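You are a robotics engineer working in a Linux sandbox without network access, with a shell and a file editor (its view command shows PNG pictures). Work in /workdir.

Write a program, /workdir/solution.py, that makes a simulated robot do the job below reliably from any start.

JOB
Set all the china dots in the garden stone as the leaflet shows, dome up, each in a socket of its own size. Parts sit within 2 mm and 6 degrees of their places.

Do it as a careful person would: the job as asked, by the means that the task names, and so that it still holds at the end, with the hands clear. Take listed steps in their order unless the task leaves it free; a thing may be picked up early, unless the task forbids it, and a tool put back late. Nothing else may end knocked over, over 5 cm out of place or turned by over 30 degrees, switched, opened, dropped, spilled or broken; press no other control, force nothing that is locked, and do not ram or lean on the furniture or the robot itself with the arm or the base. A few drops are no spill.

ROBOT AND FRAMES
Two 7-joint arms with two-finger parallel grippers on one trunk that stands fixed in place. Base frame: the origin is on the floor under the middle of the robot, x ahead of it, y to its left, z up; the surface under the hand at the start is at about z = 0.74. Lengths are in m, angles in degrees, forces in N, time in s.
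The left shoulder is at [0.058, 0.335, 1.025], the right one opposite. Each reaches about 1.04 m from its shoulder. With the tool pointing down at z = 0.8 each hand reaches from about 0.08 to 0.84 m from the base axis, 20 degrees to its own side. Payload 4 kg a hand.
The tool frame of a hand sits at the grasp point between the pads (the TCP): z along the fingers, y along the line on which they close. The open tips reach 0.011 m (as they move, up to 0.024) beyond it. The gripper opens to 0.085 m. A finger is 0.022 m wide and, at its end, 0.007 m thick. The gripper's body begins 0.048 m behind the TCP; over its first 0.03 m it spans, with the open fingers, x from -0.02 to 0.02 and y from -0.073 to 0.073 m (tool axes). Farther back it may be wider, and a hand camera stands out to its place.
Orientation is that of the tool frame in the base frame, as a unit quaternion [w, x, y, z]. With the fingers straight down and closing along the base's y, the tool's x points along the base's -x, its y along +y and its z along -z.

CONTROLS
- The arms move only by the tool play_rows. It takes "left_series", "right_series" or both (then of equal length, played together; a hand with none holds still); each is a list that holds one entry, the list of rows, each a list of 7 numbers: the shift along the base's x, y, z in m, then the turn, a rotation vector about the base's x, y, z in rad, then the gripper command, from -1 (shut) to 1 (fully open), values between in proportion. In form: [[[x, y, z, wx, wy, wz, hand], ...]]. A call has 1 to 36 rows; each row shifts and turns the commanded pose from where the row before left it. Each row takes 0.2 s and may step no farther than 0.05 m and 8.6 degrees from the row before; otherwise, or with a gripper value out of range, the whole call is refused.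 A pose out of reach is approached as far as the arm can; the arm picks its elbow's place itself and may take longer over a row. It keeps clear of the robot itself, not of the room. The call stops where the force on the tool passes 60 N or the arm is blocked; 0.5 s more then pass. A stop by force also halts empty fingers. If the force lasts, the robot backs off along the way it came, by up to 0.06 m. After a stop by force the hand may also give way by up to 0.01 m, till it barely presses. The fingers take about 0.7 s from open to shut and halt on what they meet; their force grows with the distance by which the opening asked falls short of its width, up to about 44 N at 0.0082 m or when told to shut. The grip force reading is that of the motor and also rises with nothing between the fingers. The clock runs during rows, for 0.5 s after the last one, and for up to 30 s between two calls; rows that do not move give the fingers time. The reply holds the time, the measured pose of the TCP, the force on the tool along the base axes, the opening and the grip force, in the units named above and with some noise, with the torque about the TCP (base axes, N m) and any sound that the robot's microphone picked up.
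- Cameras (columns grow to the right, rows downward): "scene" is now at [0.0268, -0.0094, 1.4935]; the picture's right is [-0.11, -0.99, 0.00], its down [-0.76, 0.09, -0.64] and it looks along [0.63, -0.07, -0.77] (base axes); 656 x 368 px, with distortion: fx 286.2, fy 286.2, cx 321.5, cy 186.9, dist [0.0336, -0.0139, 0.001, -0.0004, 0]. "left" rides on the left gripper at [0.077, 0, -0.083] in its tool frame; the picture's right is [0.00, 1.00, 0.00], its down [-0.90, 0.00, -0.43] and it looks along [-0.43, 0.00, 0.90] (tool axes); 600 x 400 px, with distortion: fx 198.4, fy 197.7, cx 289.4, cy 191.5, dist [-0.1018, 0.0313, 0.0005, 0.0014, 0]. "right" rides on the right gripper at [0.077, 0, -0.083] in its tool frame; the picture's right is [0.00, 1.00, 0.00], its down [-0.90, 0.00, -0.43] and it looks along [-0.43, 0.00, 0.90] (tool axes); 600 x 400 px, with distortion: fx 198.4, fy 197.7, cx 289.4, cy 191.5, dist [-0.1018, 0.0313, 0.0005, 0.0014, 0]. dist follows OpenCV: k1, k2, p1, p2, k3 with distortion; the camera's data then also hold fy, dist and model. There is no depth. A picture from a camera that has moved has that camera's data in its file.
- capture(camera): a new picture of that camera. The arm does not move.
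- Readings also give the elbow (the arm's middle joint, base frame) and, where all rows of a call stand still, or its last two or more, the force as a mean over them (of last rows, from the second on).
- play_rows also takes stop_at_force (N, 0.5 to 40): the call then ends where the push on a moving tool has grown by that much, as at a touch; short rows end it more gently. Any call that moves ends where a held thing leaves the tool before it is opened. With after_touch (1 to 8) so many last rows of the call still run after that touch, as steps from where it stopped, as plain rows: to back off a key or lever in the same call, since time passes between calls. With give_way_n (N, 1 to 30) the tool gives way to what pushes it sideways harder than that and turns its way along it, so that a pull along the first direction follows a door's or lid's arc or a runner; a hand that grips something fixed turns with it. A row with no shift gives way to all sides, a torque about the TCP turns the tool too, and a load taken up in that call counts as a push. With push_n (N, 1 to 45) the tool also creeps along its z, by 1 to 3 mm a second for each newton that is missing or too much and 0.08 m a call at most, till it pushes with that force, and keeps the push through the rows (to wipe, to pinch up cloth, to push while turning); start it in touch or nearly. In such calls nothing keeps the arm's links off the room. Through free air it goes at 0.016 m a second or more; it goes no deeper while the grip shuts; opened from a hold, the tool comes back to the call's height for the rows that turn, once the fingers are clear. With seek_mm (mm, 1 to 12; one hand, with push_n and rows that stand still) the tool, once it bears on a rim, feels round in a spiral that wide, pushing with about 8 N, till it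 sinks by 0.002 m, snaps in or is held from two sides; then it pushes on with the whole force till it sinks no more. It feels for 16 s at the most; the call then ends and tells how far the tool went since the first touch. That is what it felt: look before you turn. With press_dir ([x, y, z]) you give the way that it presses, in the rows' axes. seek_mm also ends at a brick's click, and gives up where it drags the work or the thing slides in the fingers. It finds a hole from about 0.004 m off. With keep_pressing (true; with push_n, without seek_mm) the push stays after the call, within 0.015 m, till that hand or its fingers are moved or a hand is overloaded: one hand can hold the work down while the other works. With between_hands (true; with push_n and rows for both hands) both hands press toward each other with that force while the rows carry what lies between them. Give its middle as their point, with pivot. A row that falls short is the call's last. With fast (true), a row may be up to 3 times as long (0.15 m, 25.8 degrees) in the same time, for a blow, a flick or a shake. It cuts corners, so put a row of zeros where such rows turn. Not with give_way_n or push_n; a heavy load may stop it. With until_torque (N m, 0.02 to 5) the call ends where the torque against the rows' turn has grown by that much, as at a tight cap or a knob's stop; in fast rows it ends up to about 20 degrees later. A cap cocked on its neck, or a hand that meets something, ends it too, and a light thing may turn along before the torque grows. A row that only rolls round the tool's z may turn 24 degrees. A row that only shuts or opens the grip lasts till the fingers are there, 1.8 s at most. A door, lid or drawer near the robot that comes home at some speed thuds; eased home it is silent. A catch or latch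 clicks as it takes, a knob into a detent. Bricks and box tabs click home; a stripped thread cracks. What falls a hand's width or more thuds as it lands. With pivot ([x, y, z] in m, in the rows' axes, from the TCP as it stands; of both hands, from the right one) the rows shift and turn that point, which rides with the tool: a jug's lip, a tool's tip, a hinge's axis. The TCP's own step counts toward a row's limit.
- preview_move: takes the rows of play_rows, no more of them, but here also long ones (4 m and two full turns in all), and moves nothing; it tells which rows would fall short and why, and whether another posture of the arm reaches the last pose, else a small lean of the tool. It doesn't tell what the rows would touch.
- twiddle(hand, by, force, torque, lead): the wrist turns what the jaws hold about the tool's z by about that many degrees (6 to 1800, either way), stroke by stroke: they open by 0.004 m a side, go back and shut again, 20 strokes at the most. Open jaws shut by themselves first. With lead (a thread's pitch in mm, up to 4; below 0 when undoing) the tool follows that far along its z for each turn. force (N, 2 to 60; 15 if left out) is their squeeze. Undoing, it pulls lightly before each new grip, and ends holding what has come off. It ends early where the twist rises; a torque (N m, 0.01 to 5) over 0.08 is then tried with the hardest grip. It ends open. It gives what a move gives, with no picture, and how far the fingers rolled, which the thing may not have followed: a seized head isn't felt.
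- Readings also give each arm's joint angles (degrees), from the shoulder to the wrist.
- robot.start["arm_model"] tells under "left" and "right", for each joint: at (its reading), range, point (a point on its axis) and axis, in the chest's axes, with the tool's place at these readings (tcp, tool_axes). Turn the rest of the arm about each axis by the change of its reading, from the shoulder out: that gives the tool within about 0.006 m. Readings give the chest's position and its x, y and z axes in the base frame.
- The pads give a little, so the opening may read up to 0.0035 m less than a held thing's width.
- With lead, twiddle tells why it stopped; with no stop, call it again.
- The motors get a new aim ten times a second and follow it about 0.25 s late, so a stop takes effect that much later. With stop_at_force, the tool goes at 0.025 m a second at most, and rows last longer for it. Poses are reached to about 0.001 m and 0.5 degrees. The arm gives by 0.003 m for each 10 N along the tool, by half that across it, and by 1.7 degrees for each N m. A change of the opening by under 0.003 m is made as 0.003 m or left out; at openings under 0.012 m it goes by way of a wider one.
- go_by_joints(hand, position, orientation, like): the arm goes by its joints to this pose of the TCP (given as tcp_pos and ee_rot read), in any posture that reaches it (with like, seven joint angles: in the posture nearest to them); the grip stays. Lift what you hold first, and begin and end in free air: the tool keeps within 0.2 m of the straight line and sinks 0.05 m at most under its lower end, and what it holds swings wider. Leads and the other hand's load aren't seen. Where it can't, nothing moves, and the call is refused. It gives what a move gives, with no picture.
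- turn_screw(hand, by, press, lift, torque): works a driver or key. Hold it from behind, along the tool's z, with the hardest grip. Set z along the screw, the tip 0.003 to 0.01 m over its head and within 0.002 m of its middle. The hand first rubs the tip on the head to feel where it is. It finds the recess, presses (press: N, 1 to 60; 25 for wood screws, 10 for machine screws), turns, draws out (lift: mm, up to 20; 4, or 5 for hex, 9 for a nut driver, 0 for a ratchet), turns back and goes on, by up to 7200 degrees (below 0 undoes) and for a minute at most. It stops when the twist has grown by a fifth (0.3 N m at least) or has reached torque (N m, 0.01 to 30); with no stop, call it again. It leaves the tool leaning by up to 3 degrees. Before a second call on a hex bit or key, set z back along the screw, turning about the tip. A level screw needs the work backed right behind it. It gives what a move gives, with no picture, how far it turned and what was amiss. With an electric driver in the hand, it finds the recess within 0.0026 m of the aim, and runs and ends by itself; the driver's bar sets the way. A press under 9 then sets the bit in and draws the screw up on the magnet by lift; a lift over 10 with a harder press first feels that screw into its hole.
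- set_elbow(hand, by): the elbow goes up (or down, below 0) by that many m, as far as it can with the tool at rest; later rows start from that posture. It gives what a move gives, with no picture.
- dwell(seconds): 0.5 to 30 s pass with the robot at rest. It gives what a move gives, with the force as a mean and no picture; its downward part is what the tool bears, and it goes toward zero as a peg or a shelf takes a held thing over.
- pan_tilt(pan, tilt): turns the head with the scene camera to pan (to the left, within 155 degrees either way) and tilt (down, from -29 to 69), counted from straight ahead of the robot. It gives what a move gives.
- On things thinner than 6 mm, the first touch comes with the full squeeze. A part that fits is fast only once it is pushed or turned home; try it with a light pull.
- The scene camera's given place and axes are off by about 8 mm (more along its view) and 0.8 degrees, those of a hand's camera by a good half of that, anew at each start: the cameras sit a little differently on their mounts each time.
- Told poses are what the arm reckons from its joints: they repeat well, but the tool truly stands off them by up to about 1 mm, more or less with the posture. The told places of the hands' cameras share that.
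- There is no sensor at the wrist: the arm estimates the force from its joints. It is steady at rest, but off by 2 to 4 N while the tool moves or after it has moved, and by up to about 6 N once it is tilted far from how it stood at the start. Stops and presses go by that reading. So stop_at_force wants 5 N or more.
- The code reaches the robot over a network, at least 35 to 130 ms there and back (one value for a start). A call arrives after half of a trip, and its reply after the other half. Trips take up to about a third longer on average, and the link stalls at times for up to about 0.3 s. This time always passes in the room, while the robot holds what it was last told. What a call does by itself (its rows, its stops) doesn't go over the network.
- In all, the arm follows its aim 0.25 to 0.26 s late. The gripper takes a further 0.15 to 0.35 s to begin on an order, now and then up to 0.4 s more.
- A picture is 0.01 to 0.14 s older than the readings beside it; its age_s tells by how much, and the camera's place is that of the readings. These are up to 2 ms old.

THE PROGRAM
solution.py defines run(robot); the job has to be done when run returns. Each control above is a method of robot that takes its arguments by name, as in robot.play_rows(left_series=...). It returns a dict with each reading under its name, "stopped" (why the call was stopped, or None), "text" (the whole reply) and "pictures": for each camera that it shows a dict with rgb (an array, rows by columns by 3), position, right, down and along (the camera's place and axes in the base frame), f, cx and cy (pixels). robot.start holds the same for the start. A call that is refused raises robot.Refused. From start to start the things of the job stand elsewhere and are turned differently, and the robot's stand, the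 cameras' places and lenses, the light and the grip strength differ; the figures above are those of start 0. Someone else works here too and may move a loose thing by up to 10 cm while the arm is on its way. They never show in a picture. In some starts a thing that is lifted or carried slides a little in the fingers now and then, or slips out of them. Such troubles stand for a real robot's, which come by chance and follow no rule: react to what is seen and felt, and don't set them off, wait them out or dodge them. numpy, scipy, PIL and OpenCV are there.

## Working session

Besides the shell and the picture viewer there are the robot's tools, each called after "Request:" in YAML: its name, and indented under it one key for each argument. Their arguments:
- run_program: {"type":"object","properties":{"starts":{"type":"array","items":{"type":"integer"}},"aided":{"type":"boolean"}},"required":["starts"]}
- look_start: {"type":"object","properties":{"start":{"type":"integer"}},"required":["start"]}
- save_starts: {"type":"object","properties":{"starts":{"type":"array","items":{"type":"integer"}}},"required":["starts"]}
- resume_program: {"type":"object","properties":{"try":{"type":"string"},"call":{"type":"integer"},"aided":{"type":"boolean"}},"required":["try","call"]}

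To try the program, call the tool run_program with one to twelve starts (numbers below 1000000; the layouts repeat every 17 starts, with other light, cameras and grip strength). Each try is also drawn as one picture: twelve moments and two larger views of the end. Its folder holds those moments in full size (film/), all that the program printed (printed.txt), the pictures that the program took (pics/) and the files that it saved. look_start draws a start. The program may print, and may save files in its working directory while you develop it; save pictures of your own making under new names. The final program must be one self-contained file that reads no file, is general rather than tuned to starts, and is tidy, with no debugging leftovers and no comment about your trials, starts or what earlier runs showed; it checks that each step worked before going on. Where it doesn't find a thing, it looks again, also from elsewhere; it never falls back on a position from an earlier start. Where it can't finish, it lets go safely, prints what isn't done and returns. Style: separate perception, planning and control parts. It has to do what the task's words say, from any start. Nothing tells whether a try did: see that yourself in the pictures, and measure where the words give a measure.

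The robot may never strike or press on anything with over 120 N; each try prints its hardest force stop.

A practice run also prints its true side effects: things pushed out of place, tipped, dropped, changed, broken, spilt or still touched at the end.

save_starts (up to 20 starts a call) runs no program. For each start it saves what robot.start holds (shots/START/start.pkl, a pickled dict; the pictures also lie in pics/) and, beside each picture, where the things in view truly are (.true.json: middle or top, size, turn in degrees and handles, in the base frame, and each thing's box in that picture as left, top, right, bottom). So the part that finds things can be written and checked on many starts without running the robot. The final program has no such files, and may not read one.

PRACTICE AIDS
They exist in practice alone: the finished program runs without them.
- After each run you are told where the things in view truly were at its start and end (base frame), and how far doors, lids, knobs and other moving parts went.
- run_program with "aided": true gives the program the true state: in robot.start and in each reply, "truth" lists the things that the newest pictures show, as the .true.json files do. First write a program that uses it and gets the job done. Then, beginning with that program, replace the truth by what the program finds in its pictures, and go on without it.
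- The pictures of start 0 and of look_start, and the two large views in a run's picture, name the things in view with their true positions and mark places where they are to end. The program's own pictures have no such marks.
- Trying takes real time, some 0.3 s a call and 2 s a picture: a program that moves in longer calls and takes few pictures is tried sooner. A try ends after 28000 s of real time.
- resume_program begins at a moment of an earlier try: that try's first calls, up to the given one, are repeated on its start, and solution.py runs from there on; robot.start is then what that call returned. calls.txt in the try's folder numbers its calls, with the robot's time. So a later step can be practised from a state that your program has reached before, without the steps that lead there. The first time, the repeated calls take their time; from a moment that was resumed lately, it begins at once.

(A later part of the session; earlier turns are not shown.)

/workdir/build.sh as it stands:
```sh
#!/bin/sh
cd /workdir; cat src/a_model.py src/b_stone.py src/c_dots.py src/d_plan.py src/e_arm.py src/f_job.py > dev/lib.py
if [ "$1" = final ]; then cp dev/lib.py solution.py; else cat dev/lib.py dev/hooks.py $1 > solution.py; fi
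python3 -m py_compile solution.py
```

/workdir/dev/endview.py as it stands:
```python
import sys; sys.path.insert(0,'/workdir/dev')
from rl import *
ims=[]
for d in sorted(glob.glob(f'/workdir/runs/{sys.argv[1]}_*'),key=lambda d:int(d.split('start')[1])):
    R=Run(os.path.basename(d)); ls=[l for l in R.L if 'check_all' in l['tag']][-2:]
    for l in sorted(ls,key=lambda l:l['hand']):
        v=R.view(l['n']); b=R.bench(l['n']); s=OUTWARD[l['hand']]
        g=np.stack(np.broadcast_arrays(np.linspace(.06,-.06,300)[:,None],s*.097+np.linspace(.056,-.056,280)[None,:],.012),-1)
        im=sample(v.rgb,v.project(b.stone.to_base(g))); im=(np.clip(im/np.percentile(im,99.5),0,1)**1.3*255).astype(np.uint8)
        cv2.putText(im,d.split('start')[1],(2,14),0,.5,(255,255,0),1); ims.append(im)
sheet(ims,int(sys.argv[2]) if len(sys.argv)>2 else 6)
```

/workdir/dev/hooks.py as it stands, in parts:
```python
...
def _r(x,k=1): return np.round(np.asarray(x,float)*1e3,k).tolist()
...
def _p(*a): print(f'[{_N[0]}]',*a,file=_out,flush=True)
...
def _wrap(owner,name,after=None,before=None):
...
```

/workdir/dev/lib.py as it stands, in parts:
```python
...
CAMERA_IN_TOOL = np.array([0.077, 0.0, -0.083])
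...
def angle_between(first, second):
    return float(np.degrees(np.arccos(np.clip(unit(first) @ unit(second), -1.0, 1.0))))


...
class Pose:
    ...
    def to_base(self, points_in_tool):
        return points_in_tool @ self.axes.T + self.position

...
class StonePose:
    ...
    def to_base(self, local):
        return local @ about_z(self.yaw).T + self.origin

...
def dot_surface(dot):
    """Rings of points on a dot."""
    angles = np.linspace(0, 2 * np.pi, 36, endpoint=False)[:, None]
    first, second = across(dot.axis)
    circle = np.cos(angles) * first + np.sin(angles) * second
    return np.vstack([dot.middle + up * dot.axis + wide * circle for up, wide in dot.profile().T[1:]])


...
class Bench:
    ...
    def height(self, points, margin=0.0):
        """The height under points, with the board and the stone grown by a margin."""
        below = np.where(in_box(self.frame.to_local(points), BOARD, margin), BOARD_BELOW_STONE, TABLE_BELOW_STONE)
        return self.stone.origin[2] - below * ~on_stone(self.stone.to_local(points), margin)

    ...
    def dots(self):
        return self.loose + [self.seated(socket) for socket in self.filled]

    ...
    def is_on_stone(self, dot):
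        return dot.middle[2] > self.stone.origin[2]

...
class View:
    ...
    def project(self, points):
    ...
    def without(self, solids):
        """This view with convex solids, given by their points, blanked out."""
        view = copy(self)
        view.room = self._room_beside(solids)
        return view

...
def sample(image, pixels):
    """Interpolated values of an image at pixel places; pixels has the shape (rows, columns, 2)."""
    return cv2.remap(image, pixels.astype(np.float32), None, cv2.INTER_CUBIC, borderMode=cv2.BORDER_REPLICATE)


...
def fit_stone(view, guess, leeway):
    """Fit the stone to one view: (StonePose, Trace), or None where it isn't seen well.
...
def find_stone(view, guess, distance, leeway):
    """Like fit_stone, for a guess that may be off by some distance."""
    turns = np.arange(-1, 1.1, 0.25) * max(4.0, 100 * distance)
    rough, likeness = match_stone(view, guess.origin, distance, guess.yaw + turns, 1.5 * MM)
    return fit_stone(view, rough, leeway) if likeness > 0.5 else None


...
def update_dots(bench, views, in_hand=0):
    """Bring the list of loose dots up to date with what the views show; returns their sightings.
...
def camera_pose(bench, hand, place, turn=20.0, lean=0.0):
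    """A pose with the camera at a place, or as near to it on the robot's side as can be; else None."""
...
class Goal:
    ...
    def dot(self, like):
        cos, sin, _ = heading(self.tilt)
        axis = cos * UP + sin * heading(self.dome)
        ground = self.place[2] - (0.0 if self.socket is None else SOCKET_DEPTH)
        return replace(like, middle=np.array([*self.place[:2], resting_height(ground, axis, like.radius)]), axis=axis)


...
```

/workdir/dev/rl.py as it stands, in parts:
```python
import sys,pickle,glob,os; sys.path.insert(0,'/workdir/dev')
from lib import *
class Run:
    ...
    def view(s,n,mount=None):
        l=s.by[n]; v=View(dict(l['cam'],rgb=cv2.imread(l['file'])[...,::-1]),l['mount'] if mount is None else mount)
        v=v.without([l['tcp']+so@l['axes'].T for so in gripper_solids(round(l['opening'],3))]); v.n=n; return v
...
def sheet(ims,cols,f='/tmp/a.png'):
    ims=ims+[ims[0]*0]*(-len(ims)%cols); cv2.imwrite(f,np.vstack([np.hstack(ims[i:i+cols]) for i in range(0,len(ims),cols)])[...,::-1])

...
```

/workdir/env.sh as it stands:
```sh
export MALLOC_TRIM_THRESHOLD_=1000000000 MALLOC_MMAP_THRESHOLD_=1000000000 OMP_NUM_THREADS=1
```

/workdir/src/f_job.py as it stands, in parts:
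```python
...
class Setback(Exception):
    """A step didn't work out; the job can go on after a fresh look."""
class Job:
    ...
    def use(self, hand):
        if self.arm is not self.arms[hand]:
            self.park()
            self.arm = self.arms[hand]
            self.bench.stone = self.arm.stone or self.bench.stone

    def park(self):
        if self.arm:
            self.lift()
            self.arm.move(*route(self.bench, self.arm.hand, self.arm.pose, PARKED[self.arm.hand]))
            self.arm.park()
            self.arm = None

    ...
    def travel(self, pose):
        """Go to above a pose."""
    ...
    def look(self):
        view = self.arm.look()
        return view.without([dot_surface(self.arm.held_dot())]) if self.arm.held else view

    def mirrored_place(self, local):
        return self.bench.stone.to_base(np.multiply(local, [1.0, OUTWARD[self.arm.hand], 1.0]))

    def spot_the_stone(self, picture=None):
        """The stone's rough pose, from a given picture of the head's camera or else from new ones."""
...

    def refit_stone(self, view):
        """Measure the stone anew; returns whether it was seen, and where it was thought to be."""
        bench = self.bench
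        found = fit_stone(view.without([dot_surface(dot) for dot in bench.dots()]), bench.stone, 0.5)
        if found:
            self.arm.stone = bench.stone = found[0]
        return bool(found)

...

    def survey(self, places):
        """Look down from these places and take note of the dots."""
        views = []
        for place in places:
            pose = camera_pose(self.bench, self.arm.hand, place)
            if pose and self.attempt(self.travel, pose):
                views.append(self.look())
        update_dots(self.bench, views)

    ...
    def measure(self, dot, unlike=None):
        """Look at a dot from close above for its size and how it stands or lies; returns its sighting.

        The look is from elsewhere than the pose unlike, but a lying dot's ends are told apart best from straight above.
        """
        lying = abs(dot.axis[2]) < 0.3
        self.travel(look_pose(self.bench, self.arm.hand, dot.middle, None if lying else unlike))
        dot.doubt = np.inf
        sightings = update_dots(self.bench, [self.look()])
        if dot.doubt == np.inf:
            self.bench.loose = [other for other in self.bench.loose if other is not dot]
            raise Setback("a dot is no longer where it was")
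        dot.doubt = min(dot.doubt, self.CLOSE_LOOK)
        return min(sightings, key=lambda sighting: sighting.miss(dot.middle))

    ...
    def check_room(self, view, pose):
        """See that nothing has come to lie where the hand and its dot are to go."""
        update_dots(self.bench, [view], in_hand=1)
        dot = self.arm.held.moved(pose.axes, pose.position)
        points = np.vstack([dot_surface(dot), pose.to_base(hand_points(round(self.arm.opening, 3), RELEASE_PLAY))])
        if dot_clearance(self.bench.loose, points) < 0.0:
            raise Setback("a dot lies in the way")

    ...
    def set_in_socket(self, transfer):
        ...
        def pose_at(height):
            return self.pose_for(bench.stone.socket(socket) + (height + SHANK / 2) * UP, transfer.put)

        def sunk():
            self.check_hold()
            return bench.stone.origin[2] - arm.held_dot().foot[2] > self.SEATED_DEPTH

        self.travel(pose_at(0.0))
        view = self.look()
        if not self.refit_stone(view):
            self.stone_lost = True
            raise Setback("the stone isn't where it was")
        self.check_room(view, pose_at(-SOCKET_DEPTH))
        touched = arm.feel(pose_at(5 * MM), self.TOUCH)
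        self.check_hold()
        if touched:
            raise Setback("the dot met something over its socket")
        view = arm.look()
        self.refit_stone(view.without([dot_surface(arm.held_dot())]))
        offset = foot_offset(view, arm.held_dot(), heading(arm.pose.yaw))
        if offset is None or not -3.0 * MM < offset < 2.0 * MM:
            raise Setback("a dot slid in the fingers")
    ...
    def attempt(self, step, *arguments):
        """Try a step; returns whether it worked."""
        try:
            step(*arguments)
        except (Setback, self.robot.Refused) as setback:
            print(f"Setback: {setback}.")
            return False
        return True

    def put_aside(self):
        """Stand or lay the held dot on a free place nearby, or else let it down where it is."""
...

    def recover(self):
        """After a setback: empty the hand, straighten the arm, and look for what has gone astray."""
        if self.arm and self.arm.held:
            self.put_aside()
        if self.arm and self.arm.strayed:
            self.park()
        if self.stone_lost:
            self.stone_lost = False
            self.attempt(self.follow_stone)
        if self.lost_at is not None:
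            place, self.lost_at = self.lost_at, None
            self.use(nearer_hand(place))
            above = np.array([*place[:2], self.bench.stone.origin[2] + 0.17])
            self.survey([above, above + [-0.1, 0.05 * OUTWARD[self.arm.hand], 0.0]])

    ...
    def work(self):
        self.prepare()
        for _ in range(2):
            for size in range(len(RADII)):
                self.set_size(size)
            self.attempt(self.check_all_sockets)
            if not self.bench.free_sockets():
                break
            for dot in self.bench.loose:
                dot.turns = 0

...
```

```bash
cd /workdir && for s in 85 95; do echo "### $s"; grep -n -A22 "STONE SHIFTED" runs/015_start$s/trace.txt | cut -c1-200 | grep -v "^[0-9]*-      s" | head -90; grep " cal " runs/015_start$s/trace.txt; done
```

```text
### 85
80:[140] STONE SHIFTED ([0.03, -0.04, 0], 9)
81-[143]   stone None
82-[143]   SETBACK the stone isn't where it was
83-[145]   ON STONE [([-5.0, -136.0, 12.0], 35.3), ([-18.0, -85.0, 12.0], 12.3)]
84-[146]   felt True foot [692.9, -371.5, 748.2] F [-1.3, 0.9, 0.5] open 20.0
85-[154]   stone ([-1.4, -1.0, -0.0], np.float64(-4.05), 336)
86-[158]   stone ([-0.1, -0.6, -0.0], np.float64(-4.05), 440)
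87-[158] followed [([673.3, -91.1, 777.1], np.float64(-0.12)), ([673.2, -91.2, 776.3], np.float64(-0.03))]
88-[158] == advance s4 [691.5, -224.6, 785.2] tilt 0 az 0 clock 307.7
89-[159]   plan right pick [697.0, -226.0, 810.0] yaw -15 lean 0 put [419.0, -29.0, 773.0] yaw 16 lean 0 socket None cost 3.9
90-[161]   SETBACK a dot is no longer where it was
91-[161] == advance s1 [693.0, -371.0, 757.5] tilt 0 az 58 clock 312.4
92-[162]   plan right pick [693.0, -371.0, 782.0] yaw -38 lean 0 put [647.0, -209.0, 802.0] yaw -23 lean 0 socket 6 cost 2.8
93-[164]   measured s1 [693.4, -371.5, 757.5] tilt 0 az 0 0.16 surplus [0, 0, 0, 0, 0]
94-[166]   fit s1 [693.4, -371.5, 757.5] tilt 0 az 0 0.94 10.3 STANDING
95-[167]   plan right pick [693.0, -372.0, 782.0] yaw -38 lean 0 put [647.0, -209.0, 802.0] yaw -23 lean 0 socket 6 cost 2.8
96-[169]   felt False  F [-0.7, 1.7, 1.6] open 30.0
97-[170]   grip 20.4 41.5 J [-11.5, 60.2, -18.0, 59.9, 17.5, 62.1, 135.5] elbow [416.0, -408.0, 1236.0]
98-[173]   stone ([0.1, 0.1, 0.1], np.float64(0.04), 442)
99-[174]   felt False foot-socket (ahead,side,up) [0.5, -0.0, 4.7] F [-0.2, -0.2, 1.9] open 20.4
100-[175]   stone ([-0.1, 0.2, 0.1], np.float64(0.03), 423)
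101-[175]   foot -0.8
102-[177]   felt False foot-socket (ahead,side,up) [0.1, -0.2, -8.2] F [-3.4, -0.4, 11.9] open 20.4
--
145:[246] STONE SHIFTED ([-0.006, 0.005, 0], -2)
146-[249]   stone ([5.8, -4.3, 0.2], np.float64(2.03), 396)
147-[250]   felt False foot-socket (ahead,side,up) [0.3, -0.4, 5.1] F [-1.8, 2.1, 1.6] open 20.4
148-[251]   stone ([0.2, 0.1, 0.2], np.float64(0.01), 369)
149-[251]   foot 0.5
150-[253]   felt False foot-socket (ahead,side,up) [0.3, -0.1, -8.2] F [-4.3, -0.2, 7.8] open 20.4
151-[256]   stone ([-0.3, -0.2, 0.1], np.float64(-0.02), 387)
152-[256] == advance s2 [584.5, -500.7, 748.7] tilt 0 az 0 clock 460.4
153-[257]   plan right pick [584.0, -500.0, 774.0] yaw -62 lean -5 put [634.0, -186.0, 803.0] yaw -46 lean -5 socket 0 cost 3.5
154-[259]   measured s2 [584.5, -501.2, 748.9] tilt 0 az 0 0.16 surplus [0, 0, 0, 0, 0]
155-[261]   fit s2 [584.4, -501.1, 748.7] tilt 0 az 0 0.79 8.8 STANDING
156-[262]   plan right pick [584.0, -500.0, 774.0] yaw -63 lean -5 put [634.0, -186.0, 803.0] yaw -46 lean -5 socket 0 cost 3.5
157-[264]   felt False  F [-2.4, -0.1, 0.5] open 26.8
158-[265]   grip 17.5 41.7 J [-31.0, 54.1, -20.6, 77.7, 15.7, 55.0, 125.8] elbow [348.0, -510.0, 1274.0]
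159-[268]   stone ([-0.5, -0.5, -0.1], np.float64(0.03), 434)
160-[269]   felt False foot-socket (ahead,side,up) [-0.6, 0.1, 4.9] F [-0.3, 0.9, 2.0] open 17.5
161-[270]   stone ([0.3, 0.2, -0.2], np.float64(-0.03), 423)
162-[270]   foot -0.6
163-[272]   felt False foot-socket (ahead,side,up) [-0.1, 0.3, -7.9] F [-4.1, -0.2, 12.0] open 17.5
164-[275]   stone ([-0.0, 0.0, 0.0], np.float64(0.02), 438)
165-[275] == advance s2 [754.3, -299.1, 757.5] tilt 0 az 0 clock 493.5
166-[276]   plan right pick [752.0, -297.0, 782.0] yaw -32 lean 0 put [712.0, -184.0, 802.0] yaw -102 lean 0 socket 16 cost 3.6
167-[278]   measured s2 [754.2, -298.7, 757.6] tilt 0 az 0 0.16 surplus [0, 0, 0, 0, 0]
--
219:[360] STONE SHIFTED ([-0.02, 0.06, 0], -20)
220-[363]   stone None
221-[363]   SETBACK the stone isn't where it was
222-[365]   ON STONE [([-10.0, 87.0, 12.0], 16.2)]
223-[366]   felt True foot [593.4, 168.5, 749.4] F [-3.3, -1.9, 0.8] open 14.8
224-[378] followed [([653.6, -30.4, 777.2], np.float64(-20.11)), ([653.0, -31.0, 776.4], np.float64(-19.99))]
225-[378] == advance s4 [676.6, 56.5, 786.4] tilt 0 az 0 clock 665.0
226-[381]   plan left pick [677.0, 57.0, 811.0] yaw 116 lean 0 put [433.0, 29.0, 773.0] yaw -14 lean 0 socket None cost 3.4
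227-[383]   ON STONE [([-17.0, 45.0, 12.0], 3.3), ([-0.0, 80.0, 12.0], 15.1), ([-2.0, 105.0, 12.0], 6.7)]
228-[383]   SETBACK a dot is no longer where it was
229-[383] == advance s4 [689.1, 64.4, 783.7] tilt 90 az 165 clock 674.2
230-[384]   plan left pick [686.0, 58.0, 803.0] yaw 67 lean 0 put [631.0, 222.0, 775.0] yaw 70 lean 0 socket None cost 4.6
231-[386]   ON STONE [([-16.0, 46.0, 12.0], 3.0), ([1.0, 81.0, 12.0], 15.1), ([-2.0, 106.0, 12.0], 5.3)]
232-[386]   measured s4 [687.7, 65.7, 783.7] tilt 90 az 166 0.15 surplus [1, 1, 0, 0, 1]
233-[388]   fit s4 [682.7, 79.8, 783.6] tilt 90 az -8 -1.56 6.5 LYING
234-[388]   SETBACK a dot isn't seen well
235-[388] == advance s4 [687.7, 65.7, 783.7] tilt 90 az 166 clock 684.5
236-[388]   plan None
237-[390]   ON STONE [([-17.0, 47.0, 12.0], 2.7), ([1.0, 83.0, 12.0], 15.4)]
238-[390]   SETBACK a dot is no longer where it was
239-[390] == advance s0 [673.6, 39.2, 786.0] tilt 0 az 0 clock 689.7
240-[391]   plan left pick [674.0, 39.0, 810.0] yaw 9 lean 0 put [433.0, 29.0, 774.0] yaw -14 lean 0 socket None cost 2.8
241-[393]   ON STONE [([-67.0, 12.0, 12.0], 5.7), ([-19.0, 20.0, 12.0], 6.5), ([-15.0, 42.0, 12.0], 3.8), ([0.0, 80.0, 12.0], 15.2), ([-2.0, 101.0, 12.0], 8.5)]
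[14] cal 6 [2.7 2.2 0.7 0.2 4.9 1.2] [673.2, -90.9, 777.2] -0.09 0.16
[36] cal 6 [-1.1 -3.2 -4.9  1.7 -5.9  3.3] [673.0, -91.0, 776.5] -0.0 0.17
### 95
56:[93] STONE SHIFTED ([0.03, -0.04, 0], 9)
57-[96]   stone None
58-[96]   SETBACK the stone isn't where it was
59-[98]   ON STONE [([-94.0, 75.0, 12.0], 6.9), ([-75.0, 106.0, 12.0], 6.3), ([-31.0, 138.0, 12.0], 16.9)]
60-[99]   felt True foot [543.1, 118.3, 747.9] F [-0.7, 3.9, 0.9] open 20.4
61-[107]   stone ([-0.9, -0.7, 1.1], np.float64(-3.97), 432)
62-[111]   stone ([0.1, -0.4, -0.4], np.float64(-4.06), 441)
63-[111] followed [([624.3, -40.2, 777.0], np.float64(0.28)), ([623.4, -40.9, 775.7], np.float64(-0.15))]
64-[111] == advance s0 [606.9, 43.7, 787.9] tilt 90 az -157 clock 200.5
65-[114]   plan left pick [593.0, 38.0, 804.0] yaw 23 lean 35 put [468.0, 214.0, 763.0] yaw 71 lean -55 socket None cost 5.0
66-[116]   SETBACK a dot is no longer where it was
67-[116] == advance s1 [770.1, 166.5, 757.1] tilt 0 az 0 clock 207.9
68-[117]   plan left pick [768.0, 166.0, 783.0] yaw 17 lean 5 put [596.0, 77.0, 804.0] yaw 14 lean 5 socket 7 cost 3.8
69-[119]   measured s1 [769.6, 165.7, 758.1] tilt 0 az 0 0.14 surplus [0, 1, 0, 0, 0]
70-[121]   fit s1 [769.6, 165.8, 758.0] tilt 0 az 0 0.9 10.3 STANDING
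71-[122]   plan left pick [768.0, 165.0, 784.0] yaw 17 lean 5 put [596.0, 77.0, 804.0] yaw 14 lean 5 socket 7 cost 3.8
72-[124]   felt False  F [-0.4, 1.1, 0.8] open 29.3
73-[125]   grip 19.9 21.9 J [10.5, 72.0, -15.5, 31.2, 17.7, 74.0, 144.1] elbow [454.0, 263.0, 1156.0]
74-[128]   stone ([-1.0, 0.0, -1.3], np.float64(-0.1), 419)
75-[129]   felt False foot-socket (ahead,side,up) [-0.1, -0.1, 4.4] F [-0.9, 2.9, -0.2] open 19.9
76-[130]   stone ([0.4, 0.2, -0.0], np.float64(0.06), 386)
77-[130]   foot -0.3
78-[132]   felt True foot-socket (ahead,side,up) [-0.3, 0.1, -1.1] F [0.9, 2.6, 0.0] open 19.9
--
115:[185] STONE SHIFTED ([-0.006, 0.005, 0], -2)
116-[188]   stone ([6.1, -4.8, 0.1], np.float64(1.96), 446)
117-[189]   felt False foot-socket (ahead,side,up) [1.0, -0.3, 5.2] F [3.1, 1.8, 0.5] open 20.4
118-[190]   stone ([0.7, 0.5, 0.2], np.float64(0.03), 410)
119-[190]   foot -0.6
120-[192]   felt True foot-socket (ahead,side,up) [0.3, -0.4, -2.0] F [0.0, 0.8, -0.1] open 20.4
121-[193]   seek: stopped in row 2 (right hand): it sank and bears again, or is held from two sides; the commanded pose is now the measured one
122-[193]   felt None foot-socket (ahead,side,up) [-0.7, -0.1, -8.3] F [1.5, 2.7, 1.1] open 20.4
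123-[196]   stone ([-0.4, -0.4, -0.2], np.float64(0.03), 437)
124-[196] == advance s2 [658.6, -243.0, 757.0] tilt 0 az 0 clock 332.4
125-[197]   plan right pick [659.0, -243.0, 782.0] yaw -21 lean 0 put [585.0, -137.0, 802.0] yaw -59 lean 0 socket 0 cost 3.0
126-[199]   measured s2 [658.5, -242.6, 757.0] tilt 0 az 0 0.15 surplus [0, 0, 0, 0, 0]
127-[201]   fit s2 [658.5, -242.7, 757.0] tilt 0 az 0 0.9 8.8 STANDING
128-[202]   plan right pick [658.0, -243.0, 782.0] yaw -21 lean 0 put [585.0, -137.0, 802.0] yaw -59 lean 0 socket 0 cost 3.0
129-[204]   felt False  F [1.5, 4.0, -0.6] open 26.4
130-[205]   grip 17.3 21.2 J [-1.9, 57.0, -20.9, 68.7, 20.3, 57.8, 137.6] elbow [411.0, -347.0, 1256.0]
131-[208]   stone ([-0.3, -0.1, -0.2], np.float64(0.04), 404)
132-[209]   felt False foot-socket (ahead,side,up) [0.0, 0.5, 4.3] F [0.1, 2.8, -0.6] open 17.3
133-[210]   stone ([-0.1, 0.2, 0.3], np.float64(-0.04), 377)
134-[210]   foot -0.9
135-[212]   felt True foot-socket (ahead,side,up) [-0.1, -0.1, -8.0] F [0.1, 1.9, 0.6] open 17.3
136-[215]   stone ([-0.0, -0.1, -0.1], np.float64(0.01), 408)
137-[215] == advance s2 [452.3, -81.1, 747.8] tilt 0 az 0 clock 359.8
--
183:[283] STONE SHIFTED ([-0.02, 0.06, 0], -20)
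184-[286]   stone None
185-[286]   SETBACK the stone isn't where it was
186-[288]   ON STONE [([-10.0, 87.0, 12.0], 16.4)]
187-[289]   felt True foot [543.3, 218.8, 748.3] F [-2.1, 2.4, 1.2] open 15.1
188-[301] followed [([602.8, 19.3, 776.4], np.float64(-19.42)), ([602.8, 19.5, 775.7], np.float64(-19.89))]
189-[301] == advance s2 [630.0, 112.8, 785.2] tilt 90 az -122 clock 506.3
190-[304]   plan left pick [620.0, 97.0, 804.0] yaw 58 lean 35 put [411.0, 216.0, 766.0] yaw 63 lean -55 socket None cost 8.3
191-[306]   ON STONE [([-15.0, 44.0, 12.0], 3.6), ([10.0, 7.0, 12.0], 12.9), ([0.0, 87.0, 12.0], 16.6), ([37.0, -8.0, 12.0], 3.9), ([38.0, 21.0, 12.0], 3.1), ([66.0, 7.0, 12.0], 11.5)]
192-[306]   measured s0 [635.3, 111.9, 788.3] tilt 90 az -104 0.15 surplus [1, 0, 0, 0, 2]
193-[306]   SETBACK a dot is of another size than it seemed
194-[306] == advance s0 [635.3, 111.9, 788.3] tilt 90 az -104 clock 513.8
195-[307]   plan left pick [630.0, 91.0, 804.0] yaw 76 lean 35 put [410.0, 213.0, 770.0] yaw 63 lean -55 socket None cost 6.6
196-[309]   ON STONE [([-15.0, 44.0, 12.0], 3.4), ([15.0, 8.0, 12.0], 10.1), ([0.0, 87.0, 12.0], 16.6), ([37.0, -8.0, 12.0], 3.9), ([38.0, 21.0, 12.0], 3.1), ([66.0, 6.0, 12.0], 11.0)]
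197-[309]   measured s0 [645.7, 108.3, 788.4] tilt 90 az -114 0.15 surplus [2, 1, 0, 0, 2]
198-[309]   plan None
199-[310]   plan left pick [597.0, 78.0, 806.0] yaw 5 lean 0 put [383.0, 19.0, 773.0] yaw -24 lean 0 socket None cost 2.7
200-[312]   ON STONE [([-38.0, 20.0, 12.0], 3.6), ([-2.0, 4.0, 12.0], 21.2), ([-18.0, 41.0, 12.0], 3.7), ([-2.0, 84.0, 12.0], 16.5), ([35.0, -11.0, 12.0], 3.9), ([36.0, 18.0, 12.0], 3.1), ([63.0, 3.0,
201-[312]   SETBACK a dot is no longer where it was
202-[312] == advance s0 [620.7, 87.9, 785.3] tilt 0 az 0 clock 537.8
203-[313]   plan left pick [621.0, 88.0, 810.0] yaw 16 lean 0 put [383.0, 19.0, 773.0] yaw -24 lean 0 socket None cost 2.7
204-[315]   ON STONE [([-0.0, 5.0, 12.0], 21.3), ([-15.0, 42.0, 12.0], 3.6), ([-0.0, 85.0, 12.0], 16.6), ([37.0, -9.0, 12.0], 3.9), ([38.0, 19.0, 12.0], 3.1), ([66.0, 5.0, 12.0], 10.9)]
205-[315]   SETBACK a dot is no longer where it was
[14] cal 6 [-1.  -3.9  8.9  2.5 -4.1 -6.3] [623.5, -40.3, 776.0] 0.28 0.17
[36] cal 6 [ 0.1  4.   2.  -9.2  1.7 -1.5] [623.0, -41.0, 775.8] -0.15 0.16
```

```bash
cd /workdir && grep -c "stone None" runs/01[0-4]*/trace.txt | grep -v ":0"; python3 - <<'E'
p='src/f_job.py'; s=open(p).read()
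a=s.index("    def refit_stone(self"); b=s.index("    def survey(self")
s=s[:a]+'''    def confirm_stone(self, view):
        """Measure the stone anew, where it is thought to be."""
        found = fit_stone(view.without([dot_surface(dot) for dot in self.bench.dots()]), self.bench.stone, 0.5)
        if not found:
            self.stone_lost = True
            raise Setback("the stone isn't where it was")
        self.arm.stone = self.bench.stone = found[0]

    def follow_stone(self):
        """Find the stone again after it has been moved, and forget what was taken for dots on it."""
        bench, hand = self.bench, self.arm.hand
        self.park()
        rough = self.spot_the_stone()
        self.use(hand)
        bench.stone = StonePose(np.array([*rough.origin[:2], bench.stone.origin[2]]), rough.yaw)
        self.travel(camera_pose(bench, hand, self.mirrored_place((-0.04, 0.04, 0.17))))
        found = find_stone(self.look(), bench.stone, self.ROUGH_MISS, 0.5)
        if not found:
            raise Setback("the hand's camera doesn't see the stone")
        for arm in self.arms.values():
            arm.stone = bench.stone = found[0]
        bench.loose = [dot for dot in bench.loose if not bench.is_on_stone(dot) and bench.height(dot.middle) < dot.middle[2]]
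        self.stone_lost = False

'''+s[b:]
s=s.replace('''        dot.doubt = np.inf
        sightings = update_dots(self.bench, [self.look()])
''','''        view = self.look()
        if self.bench.is_on_stone(dot):
            self.confirm_stone(view)
        dot.doubt = np.inf
        sightings = update_dots(self.bench, [view])
''')
s=s.replace('''        if not self.refit_stone(view):
            self.stone_lost = True
            raise Setback("the stone isn't where it was")
        self.check_room(view''','''        self.confirm_stone(view)
        self.check_room(view''')
s=s.replace("self.refit_stone(","self.confirm_stone(")
a=s.index("    def recover(self"); b=s.index("        if self.lost_at is not None:")
s=s[:a]+'''    def recover(self):
        """After a setback: find the stone, empty the hand, straighten the arm, and look for what has gone astray."""
        if self.stone_lost and not any(self.attempt(self.follow_stone) for _ in range(3)):
            raise Setback("the stone can't be found again")
        if self.arm and self.arm.held:
            self.put_aside()
        if self.arm and self.arm.strayed:
            self.park()
'''+s[b:]
s=s.replace('''            self.attempt(self.check_all_sockets)
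            if not''','''            if not self.attempt(self.check_all_sockets):
                self.recover()
                self.attempt(self.check_all_sockets)
            if not''')
open(p,'w').write(s)
E
sed -n '/def set_in_socket/,/def advance/p' src/f_job.py
```

```text
    def set_in_socket(self, transfer):
        arm, bench, socket = self.arm, self.bench, transfer.socket

        def pose_at(height):
            return self.pose_for(bench.stone.socket(socket) + (height + SHANK / 2) * UP, transfer.put)

        def sunk():
            self.check_hold()
            return bench.stone.origin[2] - arm.held_dot().foot[2] > self.SEATED_DEPTH

        self.travel(pose_at(0.0))
        view = self.look()
        self.confirm_stone(view)
        self.check_room(view, pose_at(-SOCKET_DEPTH))
        touched = arm.feel(pose_at(5 * MM), self.TOUCH)
        self.check_hold()
        if touched:
            raise Setback("the dot met something over its socket")
        view = arm.look()
        self.confirm_stone(view.without([dot_surface(arm.held_dot())]))
        offset = foot_offset(view, arm.held_dot(), heading(arm.pose.yaw))
        if offset is None or not -3.0 * MM < offset < 2.0 * MM:
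            raise Setback("a dot slid in the fingers")
        arm.move(pose_at(3 * MM))
        self.check_hold()
        arm.feel(pose_at(-SOCKET_DEPTH - 6 * MM), self.SEATING)
        if not sunk():
            arm.seek(self.SEATING, 3 * MM)
        if not sunk():
            raise Setback("the dot didn't sink into its socket")
        self.let_go()
        bench.filled.add(socket)
        view = self.look()
        self.confirm_stone(view)
        if not sits_in_socket([view], bench, socket):
            self.check_socket(socket)

    def check_socket(self, socket):
        """Look at a socket from close above and from aside, and take note if no dot sits in it."""
        views = []
        for _ in range(2):
            self.travel(look_pose(self.bench, self.arm.hand, self.bench.stone.socket(socket), self.arm.pose if views else None))
            views.append(self.look())
        self.confirm_stone(views[0])
        if not sits_in_socket(views, self.bench, socket):
            self.bench.filled.discard(socket)
            self.lost_at = self.bench.stone.socket(socket)
            raise Setback("a dot doesn't sit in its socket")

    def advance(self, dot, may_set):
```

```bash
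cd /workdir && python3 - <<'E'
p='src/f_job.py'; s=open(p).read()
s=s.replace('''        self.park()
        rough = self.spot_the_stone()
        self.use(hand)
''','''        self.park()
        self.use(hand)
        rough = self.spot_the_stone()
''')
open(p,'w').write(s)
E
cat > dev/x_stone.py <<'E'

_CNT=[0,0]
def _doshift(j,d):
    for a_ in j.arms.values(): a_.stone=StonePose(a_.stone.origin+d[0],a_.stone.yaw+d[1])
    j.bench.stone=(j.arm or j.arms['left']).stone; _p('STONE SHIFTED',d)
def _shift(j,*a):
    _CNT[0]+=1
    if _CNT[0]==3: _doshift(j,([.03,-.04,0],9))
    if _CNT[0]==12: _doshift(j,([-.02,.06,0],-20))
def _shift2(j,*a):
    _CNT[1]+=1
    if _CNT[1]==9: _doshift(j,([-.05,.05,0],14))
    if _CNT[1]==19: _doshift(j,([.01,-.09,0],-5))
_wrap(Job,'set_in_socket',before=_shift)
_wrap(Job,'advance',before=_shift2)
_wrap(Job,'follow_stone',lambda o,j:_p('followed',[(_r(a.stone.origin),round(a.stone.yaw,2)) for a in j.arms.values()]))
E
./build.sh dev/x_stone.py
```

```text
(no output)
```

Request:
run_program:
  starts: [85,95]

```text
start 85: the program ran to its end; ended at 1045 s after 608 calls; force stops 0; side effects: none; picture: runs/016_start85/film.png
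truly, at the start (base frame, m): largest china dot middle [0.825, 0.231, 0.76], turned 19.0 degrees; largest china dot middle [0.64, -0.514, 0.751], turned 5.0 degrees; large china dot middle [0.632, 0.305, 0.76], turned -92.0 degrees; large china dot middle [0.816, -0.097, 0.76], turned 9.0 degrees; large china dot middle [0.724, -0.52, 0.75], turned -7.0 degrees; large china dot middle [0.615, -0.384, 0.76], turned -91.0 degrees; medium china dot middle [0.754, -0.299, 0.76], turned -101.0 degrees; medium china dot middle [0.584, -0.501, 0.751], turned 76.0 degrees; medium china dot middle [0.729, 0.124, 0.76], turned -90.0 degrees; medium china dot middle [0.704, 0.332, 0.749], turned -176.0 degrees; small china dot middle [0.738, -0.461, 0.76], turned -113.0 degrees; small china dot middle [0.671, -0.306, 0.76], turned -90.0 degrees; small china dot middle [0.576, 0.18, 0.76], turned -104.0 degrees; small china dot middle [0.487, -0.023, 0.751], turned 161.0 degrees; smallest china dot middle [0.579, -0.285, 0.759], turned 30.0 degrees; smallest china dot middle [0.769, 0.194, 0.759], turned -136.0 degrees
truly, at the end (base frame, m): largest china dot middle [0.673, 0.038, 0.78], turned 16.0 degrees; largest china dot middle [0.673, -0.22, 0.78], turned 107.0 degrees; large china dot middle [0.647, 0.027, 0.78], turned -108.0 degrees; large china dot middle [0.699, 0.027, 0.78], turned 5.0 degrees; large china dot middle [0.647, -0.209, 0.78], turned 54.0 degrees; large china dot middle [0.7, -0.208, 0.78], turned -65.0 degrees; medium china dot middle [0.712, -0.187, 0.78], turned -171.0 degrees; medium china dot middle [0.635, -0.187, 0.78], turned 93.0 degrees; medium china dot middle [0.711, 0.005, 0.78], turned -99.0 degrees; medium china dot middle [0.635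, 0.005, 0.78], turned -101.0 degrees; small china dot middle [0.637, -0.165, 0.78], turned -152.0 degrees; small china dot middle [0.71, -0.164, 0.78], turned -138.0 degrees; small china dot middle [0.636, -0.017, 0.78], turned -41.0 degrees; small china dot middle [0.71, -0.017, 0.78], turned -78.0 degrees; smallest china dot middle [0.647, -0.147, 0.779], turned -68.0 degrees; smallest china dot middle [0.7, -0.034, 0.779], turned -175.0 degrees
Setback: the stone isn't where it was.
Setback: the stone isn't where it was.
Setback: the stone isn't where it was.
Setback: the stone isn't where it was.
Setback: the fingers didn't close on the dot as they should.
Setback: a dot is no longer where it was.
All dots are set.

start 95: the program ran to its end; ended at 919 s after 548 calls; force stops 0; side effects: none; picture: runs/016_start95/film.png
truly, at the start (base frame, m): largest china dot middle [0.715, 0.237, 0.76], turned -37.0 degrees; largest china dot middle [0.749, -0.284, 0.76], turned -8.0 degrees; large china dot middle [0.529, 0.26, 0.76], turned -72.0 degrees; large china dot middle [0.77, 0.165, 0.76], turned 74.0 degrees; large china dot middle [0.635, -0.392, 0.76], turned -85.0 degrees; large china dot middle [0.521, -0.41, 0.76], turned -16.0 degrees; medium china dot middle [0.658, -0.243, 0.76], turned 102.0 degrees; medium china dot middle [0.452, -0.081, 0.751], turned 24.0 degrees; medium china dot middle [0.713, 0.168, 0.76], turned -66.0 degrees; medium china dot middle [0.67, 0.196, 0.76], turned -22.0 degrees; small china dot middle [0.74, -0.334, 0.76], turned 51.0 degrees; small china dot middle [0.769, -0.233, 0.76], turned -73.0 degrees; small china dot middle [0.445, -0.009, 0.751], turned -136.0 degrees; small china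 dot middle [0.404, 0.08, 0.751], turned 4.0 degrees; smallest china dot middle [0.438, -0.387, 0.75], turned -95.0 degrees; smallest china dot middle [0.734, 0.274, 0.759], turned 168.0 degrees
truly, at the end (base frame, m): largest china dot middle [0.622, 0.089, 0.78], turned -54.0 degrees; largest china dot middle [0.623, -0.17, 0.78], turned 10.0 degrees; large china dot middle [0.595, 0.077, 0.78], turned -78.0 degrees; large china dot middle [0.647, 0.078, 0.78], turned 54.0 degrees; large china dot middle [0.649, -0.158, 0.78], turned -52.0 degrees; large china dot middle [0.597, -0.159, 0.78], turned 7.0 degrees; medium china dot middle [0.584, -0.137, 0.78], turned 69.0 degrees; medium china dot middle [0.661, -0.136, 0.78], turned -104.0 degrees; medium china dot middle [0.66, 0.055, 0.78], turned 28.0 degrees; medium china dot middle [0.583, 0.055, 0.78], turned 18.0 degrees; small china dot middle [0.586, -0.115, 0.78], turned 4.0 degrees; small china dot middle [0.66, -0.114, 0.78], turned -121.0 degrees; small china dot middle [0.659, 0.033, 0.78], turned -49.0 degrees; small china dot middle [0.584, 0.033, 0.78], turned 112.0 degrees; smallest china dot middle [0.65, -0.097, 0.779], turned -135.0 degrees; smallest china dot middle [0.595, 0.016, 0.779], turned -107.0 degrees
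Setback: the stone isn't where it was.
Setback: the stone isn't where it was.
Setback: the stone isn't where it was.
Setback: the fingers didn't close on the dot as they should.
Setback: a dot is no longer where it was.
Setback: the stone isn't where it was.
All dots are set.
```

```bash
cd /workdir && . ./env.sh && python3 dev/endview.py 016 4; ls runs/016_start85 runs/016_start85/film; grep -h "followed\|SHIFTED\|NOT SEATED\|least wall" runs/016*/trace.txt | cut -c1-150
```

```text
runs/016_start85:
calls.txt
film
film.png
log.pkl
moves.pkl
pics
printed.txt
solution.py
trace.txt

runs/016_start85/film:
00_0s.png
01_47s.png
02_94s.png
03_142s.png
04_201s.png
05_267s.png
06_406s.png
07_565s.png
08_705s.png
09_785s.png
10_917s.png
11_1045s.png
[140] STONE SHIFTED ([0.03, -0.04, 0], 9)
[149] followed [([673.1, -90.9, 777.0], np.float64(0.16)), ([673.1, -90.9, 777.0], np.float64(0.16))]
[191] STONE SHIFTED ([-0.05, 0.05, 0], 14)
[211] followed [([673.0, -90.9, 777.0], np.float64(0.19)), ([673.0, -90.9, 777.0], np.float64(0.19))]
[358] STONE SHIFTED ([-0.02, 0.06, 0], -20)
[367] followed [([673.0, -91.0, 776.8], np.float64(-0.08)), ([673.0, -91.0, 776.8], np.float64(-0.08))]
[391] STONE SHIFTED ([0.01, -0.09, 0], -5)
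[409] followed [([673.0, -90.8, 776.8], np.float64(-0.06)), ([673.0, -90.8, 776.8], np.float64(-0.06))]
[573]   NOT SEATED 12
[602]   NOT SEATED 15
[608] least wall gap (np.float64(0.186), 74) clock 1044.7
[93] STONE SHIFTED ([0.03, -0.04, 0], 9)
[102] followed [([623.3, -40.3, 776.4], np.float64(0.09)), ([623.3, -40.3, 776.4], np.float64(0.09))]
[205] STONE SHIFTED ([-0.05, 0.05, 0], 14)
[224] followed [([622.5, -41.0, 776.8], np.float64(0.17)), ([622.5, -41.0, 776.8], np.float64(0.17))]
[278] STONE SHIFTED ([-0.02, 0.06, 0], -20)
[287] followed [([622.9, -40.6, 776.7], np.float64(0.35)), ([622.9, -40.6, 776.7], np.float64(0.35))]
[385] STONE SHIFTED ([0.01, -0.09, 0], -5)
[404] followed [([622.1, -40.7, 776.7], np.float64(0.34)), ([622.1, -40.7, 776.7], np.float64(0.34))]
[548] least wall gap (np.float64(0.213), 514) clock 919.4
```

View /tmp/a.png

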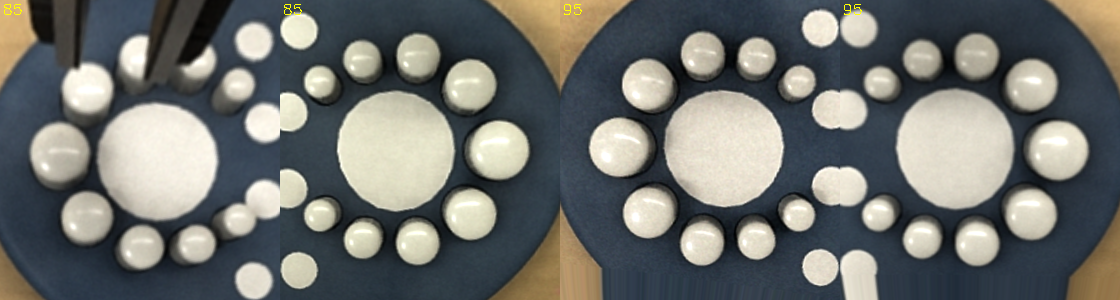

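```bash
cd /workdir && . ./env.sh && cat > /tmp/v.py <<'E'
import sys; sys.path.insert(0,'/workdir/dev')
from rl import *
seen={}; ims=[]
for d in sorted(glob.glob('/workdir/runs/01[0-6]_*'))[::-1]:
    lay=int(d.split('start')[1])%17
    if lay in seen: continue
    try: R=Run(os.path.basename(d))
    except Exception: continue
    best=None
    for l in R.L:
        fr=StonePose(*l['frame']); c=fr.to_base(np.array([.24,0,.12]))
        eye=l['tcp']+l['axes']@CAMERA_IN_TOOL; al=np.array(l['cam']['along'])
        sc=angle_between(c-eye,al)/100+np.linalg.norm(c-eye)
        if best is None or sc<best[0]: best=(sc,l['n'],fr)
    v=R.view(best[1]); fr=best[2]
    h=np.linspace(.31,0,200)[:,None]; y=np.linspace(.22,-.22,290)[None,:]
    g=np.stack(np.broadcast_arrays(.20+.2*h,y,h-.037),-1)
    im=np.clip(sample(v.rgb,v.project(fr.to_base(g))),0,255).astype(np.uint8); cv2.putText(im,f'{lay}',(2,14),0,.5,(255,0,0),1); seen[lay]=im
print(sorted(seen)); sheet([seen[k] for k in sorted(seen)],5)
E
python3 /tmp/v.py
```

```text
[0, 1, 2, 3, 4, 5, 6, 7, 8, 9, 10, 11, 12, 13, 14, 15, 16]
```

View /tmp/a.png

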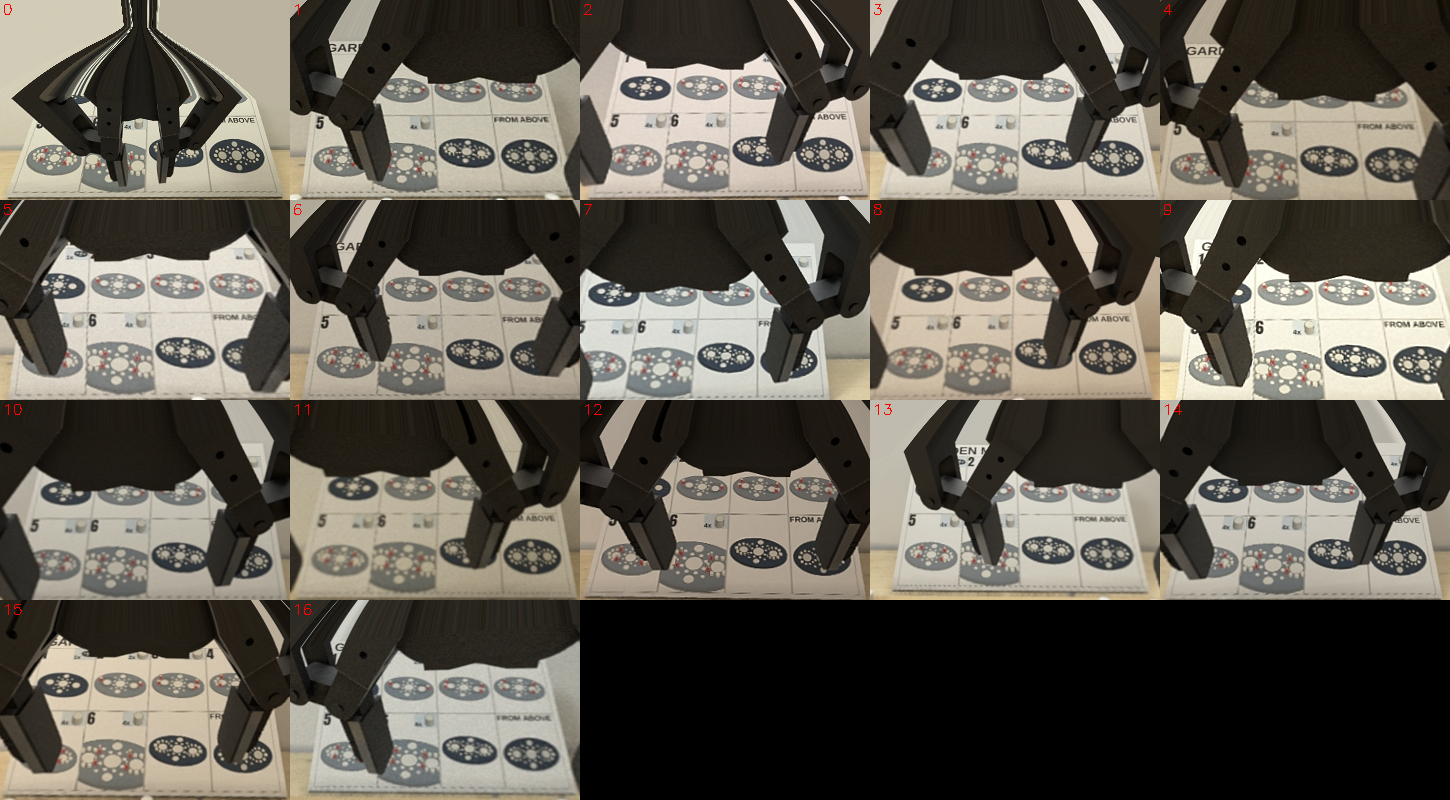

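```bash
cd /workdir && python3 - <<'E'
p='src/f_job.py'; s=open(p).read()
s=s.replace('''        """Try a step; returns whether it worked."""
        try:
            step(*arguments)
        except (Setback, self.robot.Refused) as setback:''','''        """Try a step; returns whether it worked. A refused call or a picture that yields no fit is a setback too."""
        try:
            step(*arguments)
        except (Setback, self.robot.Refused, np.linalg.LinAlgError, cv2.error) as setback:''')
open(p,'w').write(s)
E
./build.sh final; python3 -m pyflakes solution.py 2>&1 | head; python3 - <<'E'
import ast,re
src=open('/workdir/solution.py').read(); t=ast.parse(src)
names=set()
for n in ast.walk(t):
    if isinstance(n,(ast.FunctionDef,ast.ClassDef)): names.add(n.name)
    if isinstance(n,ast.Name) and isinstance(n.ctx,ast.Store): names.add(n.id)
    if isinstance(n,ast.Attribute) and isinstance(n.ctx,ast.Store): names.add(n.attr)
    if isinstance(n,ast.alias): names.add(n.asname or n.name)
    if isinstance(n,ast.arg): names.add(n.arg)
print([n for n in names if len(re.findall(r'\b'+n+r'\b',src))<2])
for f in ast.walk(t):
    if isinstance(f,ast.FunctionDef):
        st={n.id for n in ast.walk(f) if isinstance(n,ast.Name) and isinstance(n.ctx,ast.Store)}|{a.arg for a in f.args.args}
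        ld={n.id for n in ast.walk(f) if isinstance(n,ast.Name) and isinstance(n.ctx,ast.Load)}
        if st-ld-{'_','self','cls'}: print(f.name,st-ld)
E
awk 'length>120{print FILENAME":"FNR": "$0}' src/*.py
```

```text
python3.13: No module named pyflakes
[]
src/a_model.py:223:         rings += [(SHANK / 2 + part * DOME_RISE * radius, np.sqrt(1 - part ** 2) * radius) for part in np.linspace(0, 1, 5)]
src/a_model.py:291:         fits = seated and dot.size == seated.size and dot.tilt < 6.0 and abs(dot.middle[2] - seated.middle[2]) < 2.5 * MM
src/c_dots.py:54:     wood = seen & in_box(local, TABLE, -0.012) & ~in_box(local, LEAFLET, -0.002) & view.without([stone]).shows(pixels, 0.0)
src/c_dots.py:63:         mask = cv2.morphologyEx((whiter[near] > 0.45 * smooth[i, j]).astype(np.uint8), cv2.MORPH_OPEN, disc_kernel(0.006))
src/c_dots.py:129:     # In pixels, the blurs against grain, of the lens and of the ground; then the share of the contrast that may be amiss.
src/c_dots.py:170:         layers[near] = np.column_stack([np.ones(len(z)), 1 - z, x, y, z * (1 - z), x * z, y * z, up[hit] / SHANK * (1 - z)])
src/c_dots.py:174:         return cv2.GaussianBlur(cv2.resize(layers, self.seen.shape[:2], interpolation=cv2.INTER_AREA), (0, 0), self.softness)
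src/c_dots.py:267:             return sum(patch.compare(*dot_at(y))[0].sum() for patch in patches) + prior @ ((y - home) / NUDGES)[free] ** 2
src/c_dots.py:277:             step = np.linalg.solve(equations[:, :-1] + np.diag(prior), equations[:, -1] - prior * ((x - home) / NUDGES)[free])
src/c_dots.py:324:         ways += [(grounds[0] - SOCKET_DEPTH / 2, unit(heading(angle) + 0.8 * UP), COCKED) for angle in range(0, 360, 45)]
src/c_dots.py:362:         in_plain_view = any(view.slant(dot.middle) < 0.8 and view.shows(view.project(dot.middle), 20.0) for view in views)
src/c_dots.py:396:     inside, outside = (np.log(sample(view.grey, pixels + side * normals[on_foot]).clip(0) + 8.0) for side in (-0.7, 0.7))
src/c_dots.py:406:     coarse, patches = ([Patch(view, seated.middle + SHANK / 4 * UP, top, fine) for view in views] for fine in (False, True))
src/c_dots.py:408:     upright, inverted = (fit.refined(coarse, sized=True).refined(patches, sized=True) for fit in (guess, guess.end_for_end()))
src/d_plan.py:125:     if all(strain(bench, hand, pose) < AWKWARD and clearance(bench, pose.to_base(points)) > LEAST_GAP for pose in between):
src/d_plan.py:130:         away = bench.frame.to_base(np.clip(local, [-1, SIDE_WALL_Y + 0.2, -1], [LEAFLET[0] - 0.15, 1, 1])) - SHOULDERS[hand]
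src/d_plan.py:247:             offers = [(distrust(hand, dot, yaw, lean), Pose.bringing(middle, dot.middle, yaw, lean)) for yaw in pick_yaws]
src/d_plan.py:328:         yield [Goal(bench.stone.socket(socket), socket) for socket in bench.free_sockets(dot.size) if may_set], SMALL_LEANS
src/d_plan.py:329:         yield [Goal(spot) for spot in free_spots(bench, HAND_OVER, dot) if level_distance(spot, dot.middle) > 0.04], SMALL_LEANS
src/d_plan.py:342:     return any(onward.cost < AWKWARD for onward in transfers(after, hand, there, *next(ways_on(after, there, hand, False))))
src/f_job.py:130:         bench.loose = [dot for dot in bench.loose if not bench.is_on_stone(dot) and bench.height(dot.middle) < dot.middle[2]]
src/f_job.py:304:             self.travel(look_pose(self.bench, self.arm.hand, self.bench.stone.socket(socket), self.arm.pose if views else None))
src/f_job.py:374:         return min(dots, key=lambda dot: (not self.bench.is_on_stone(dot), dot.middle[1] * side < 0, -abs(dot.middle[1])),
src/f_job.py:455:         print(f"Not done: no dot is set in {len(empty)} sockets ({', '.join(empty)})." if empty else "All dots are set.")
```

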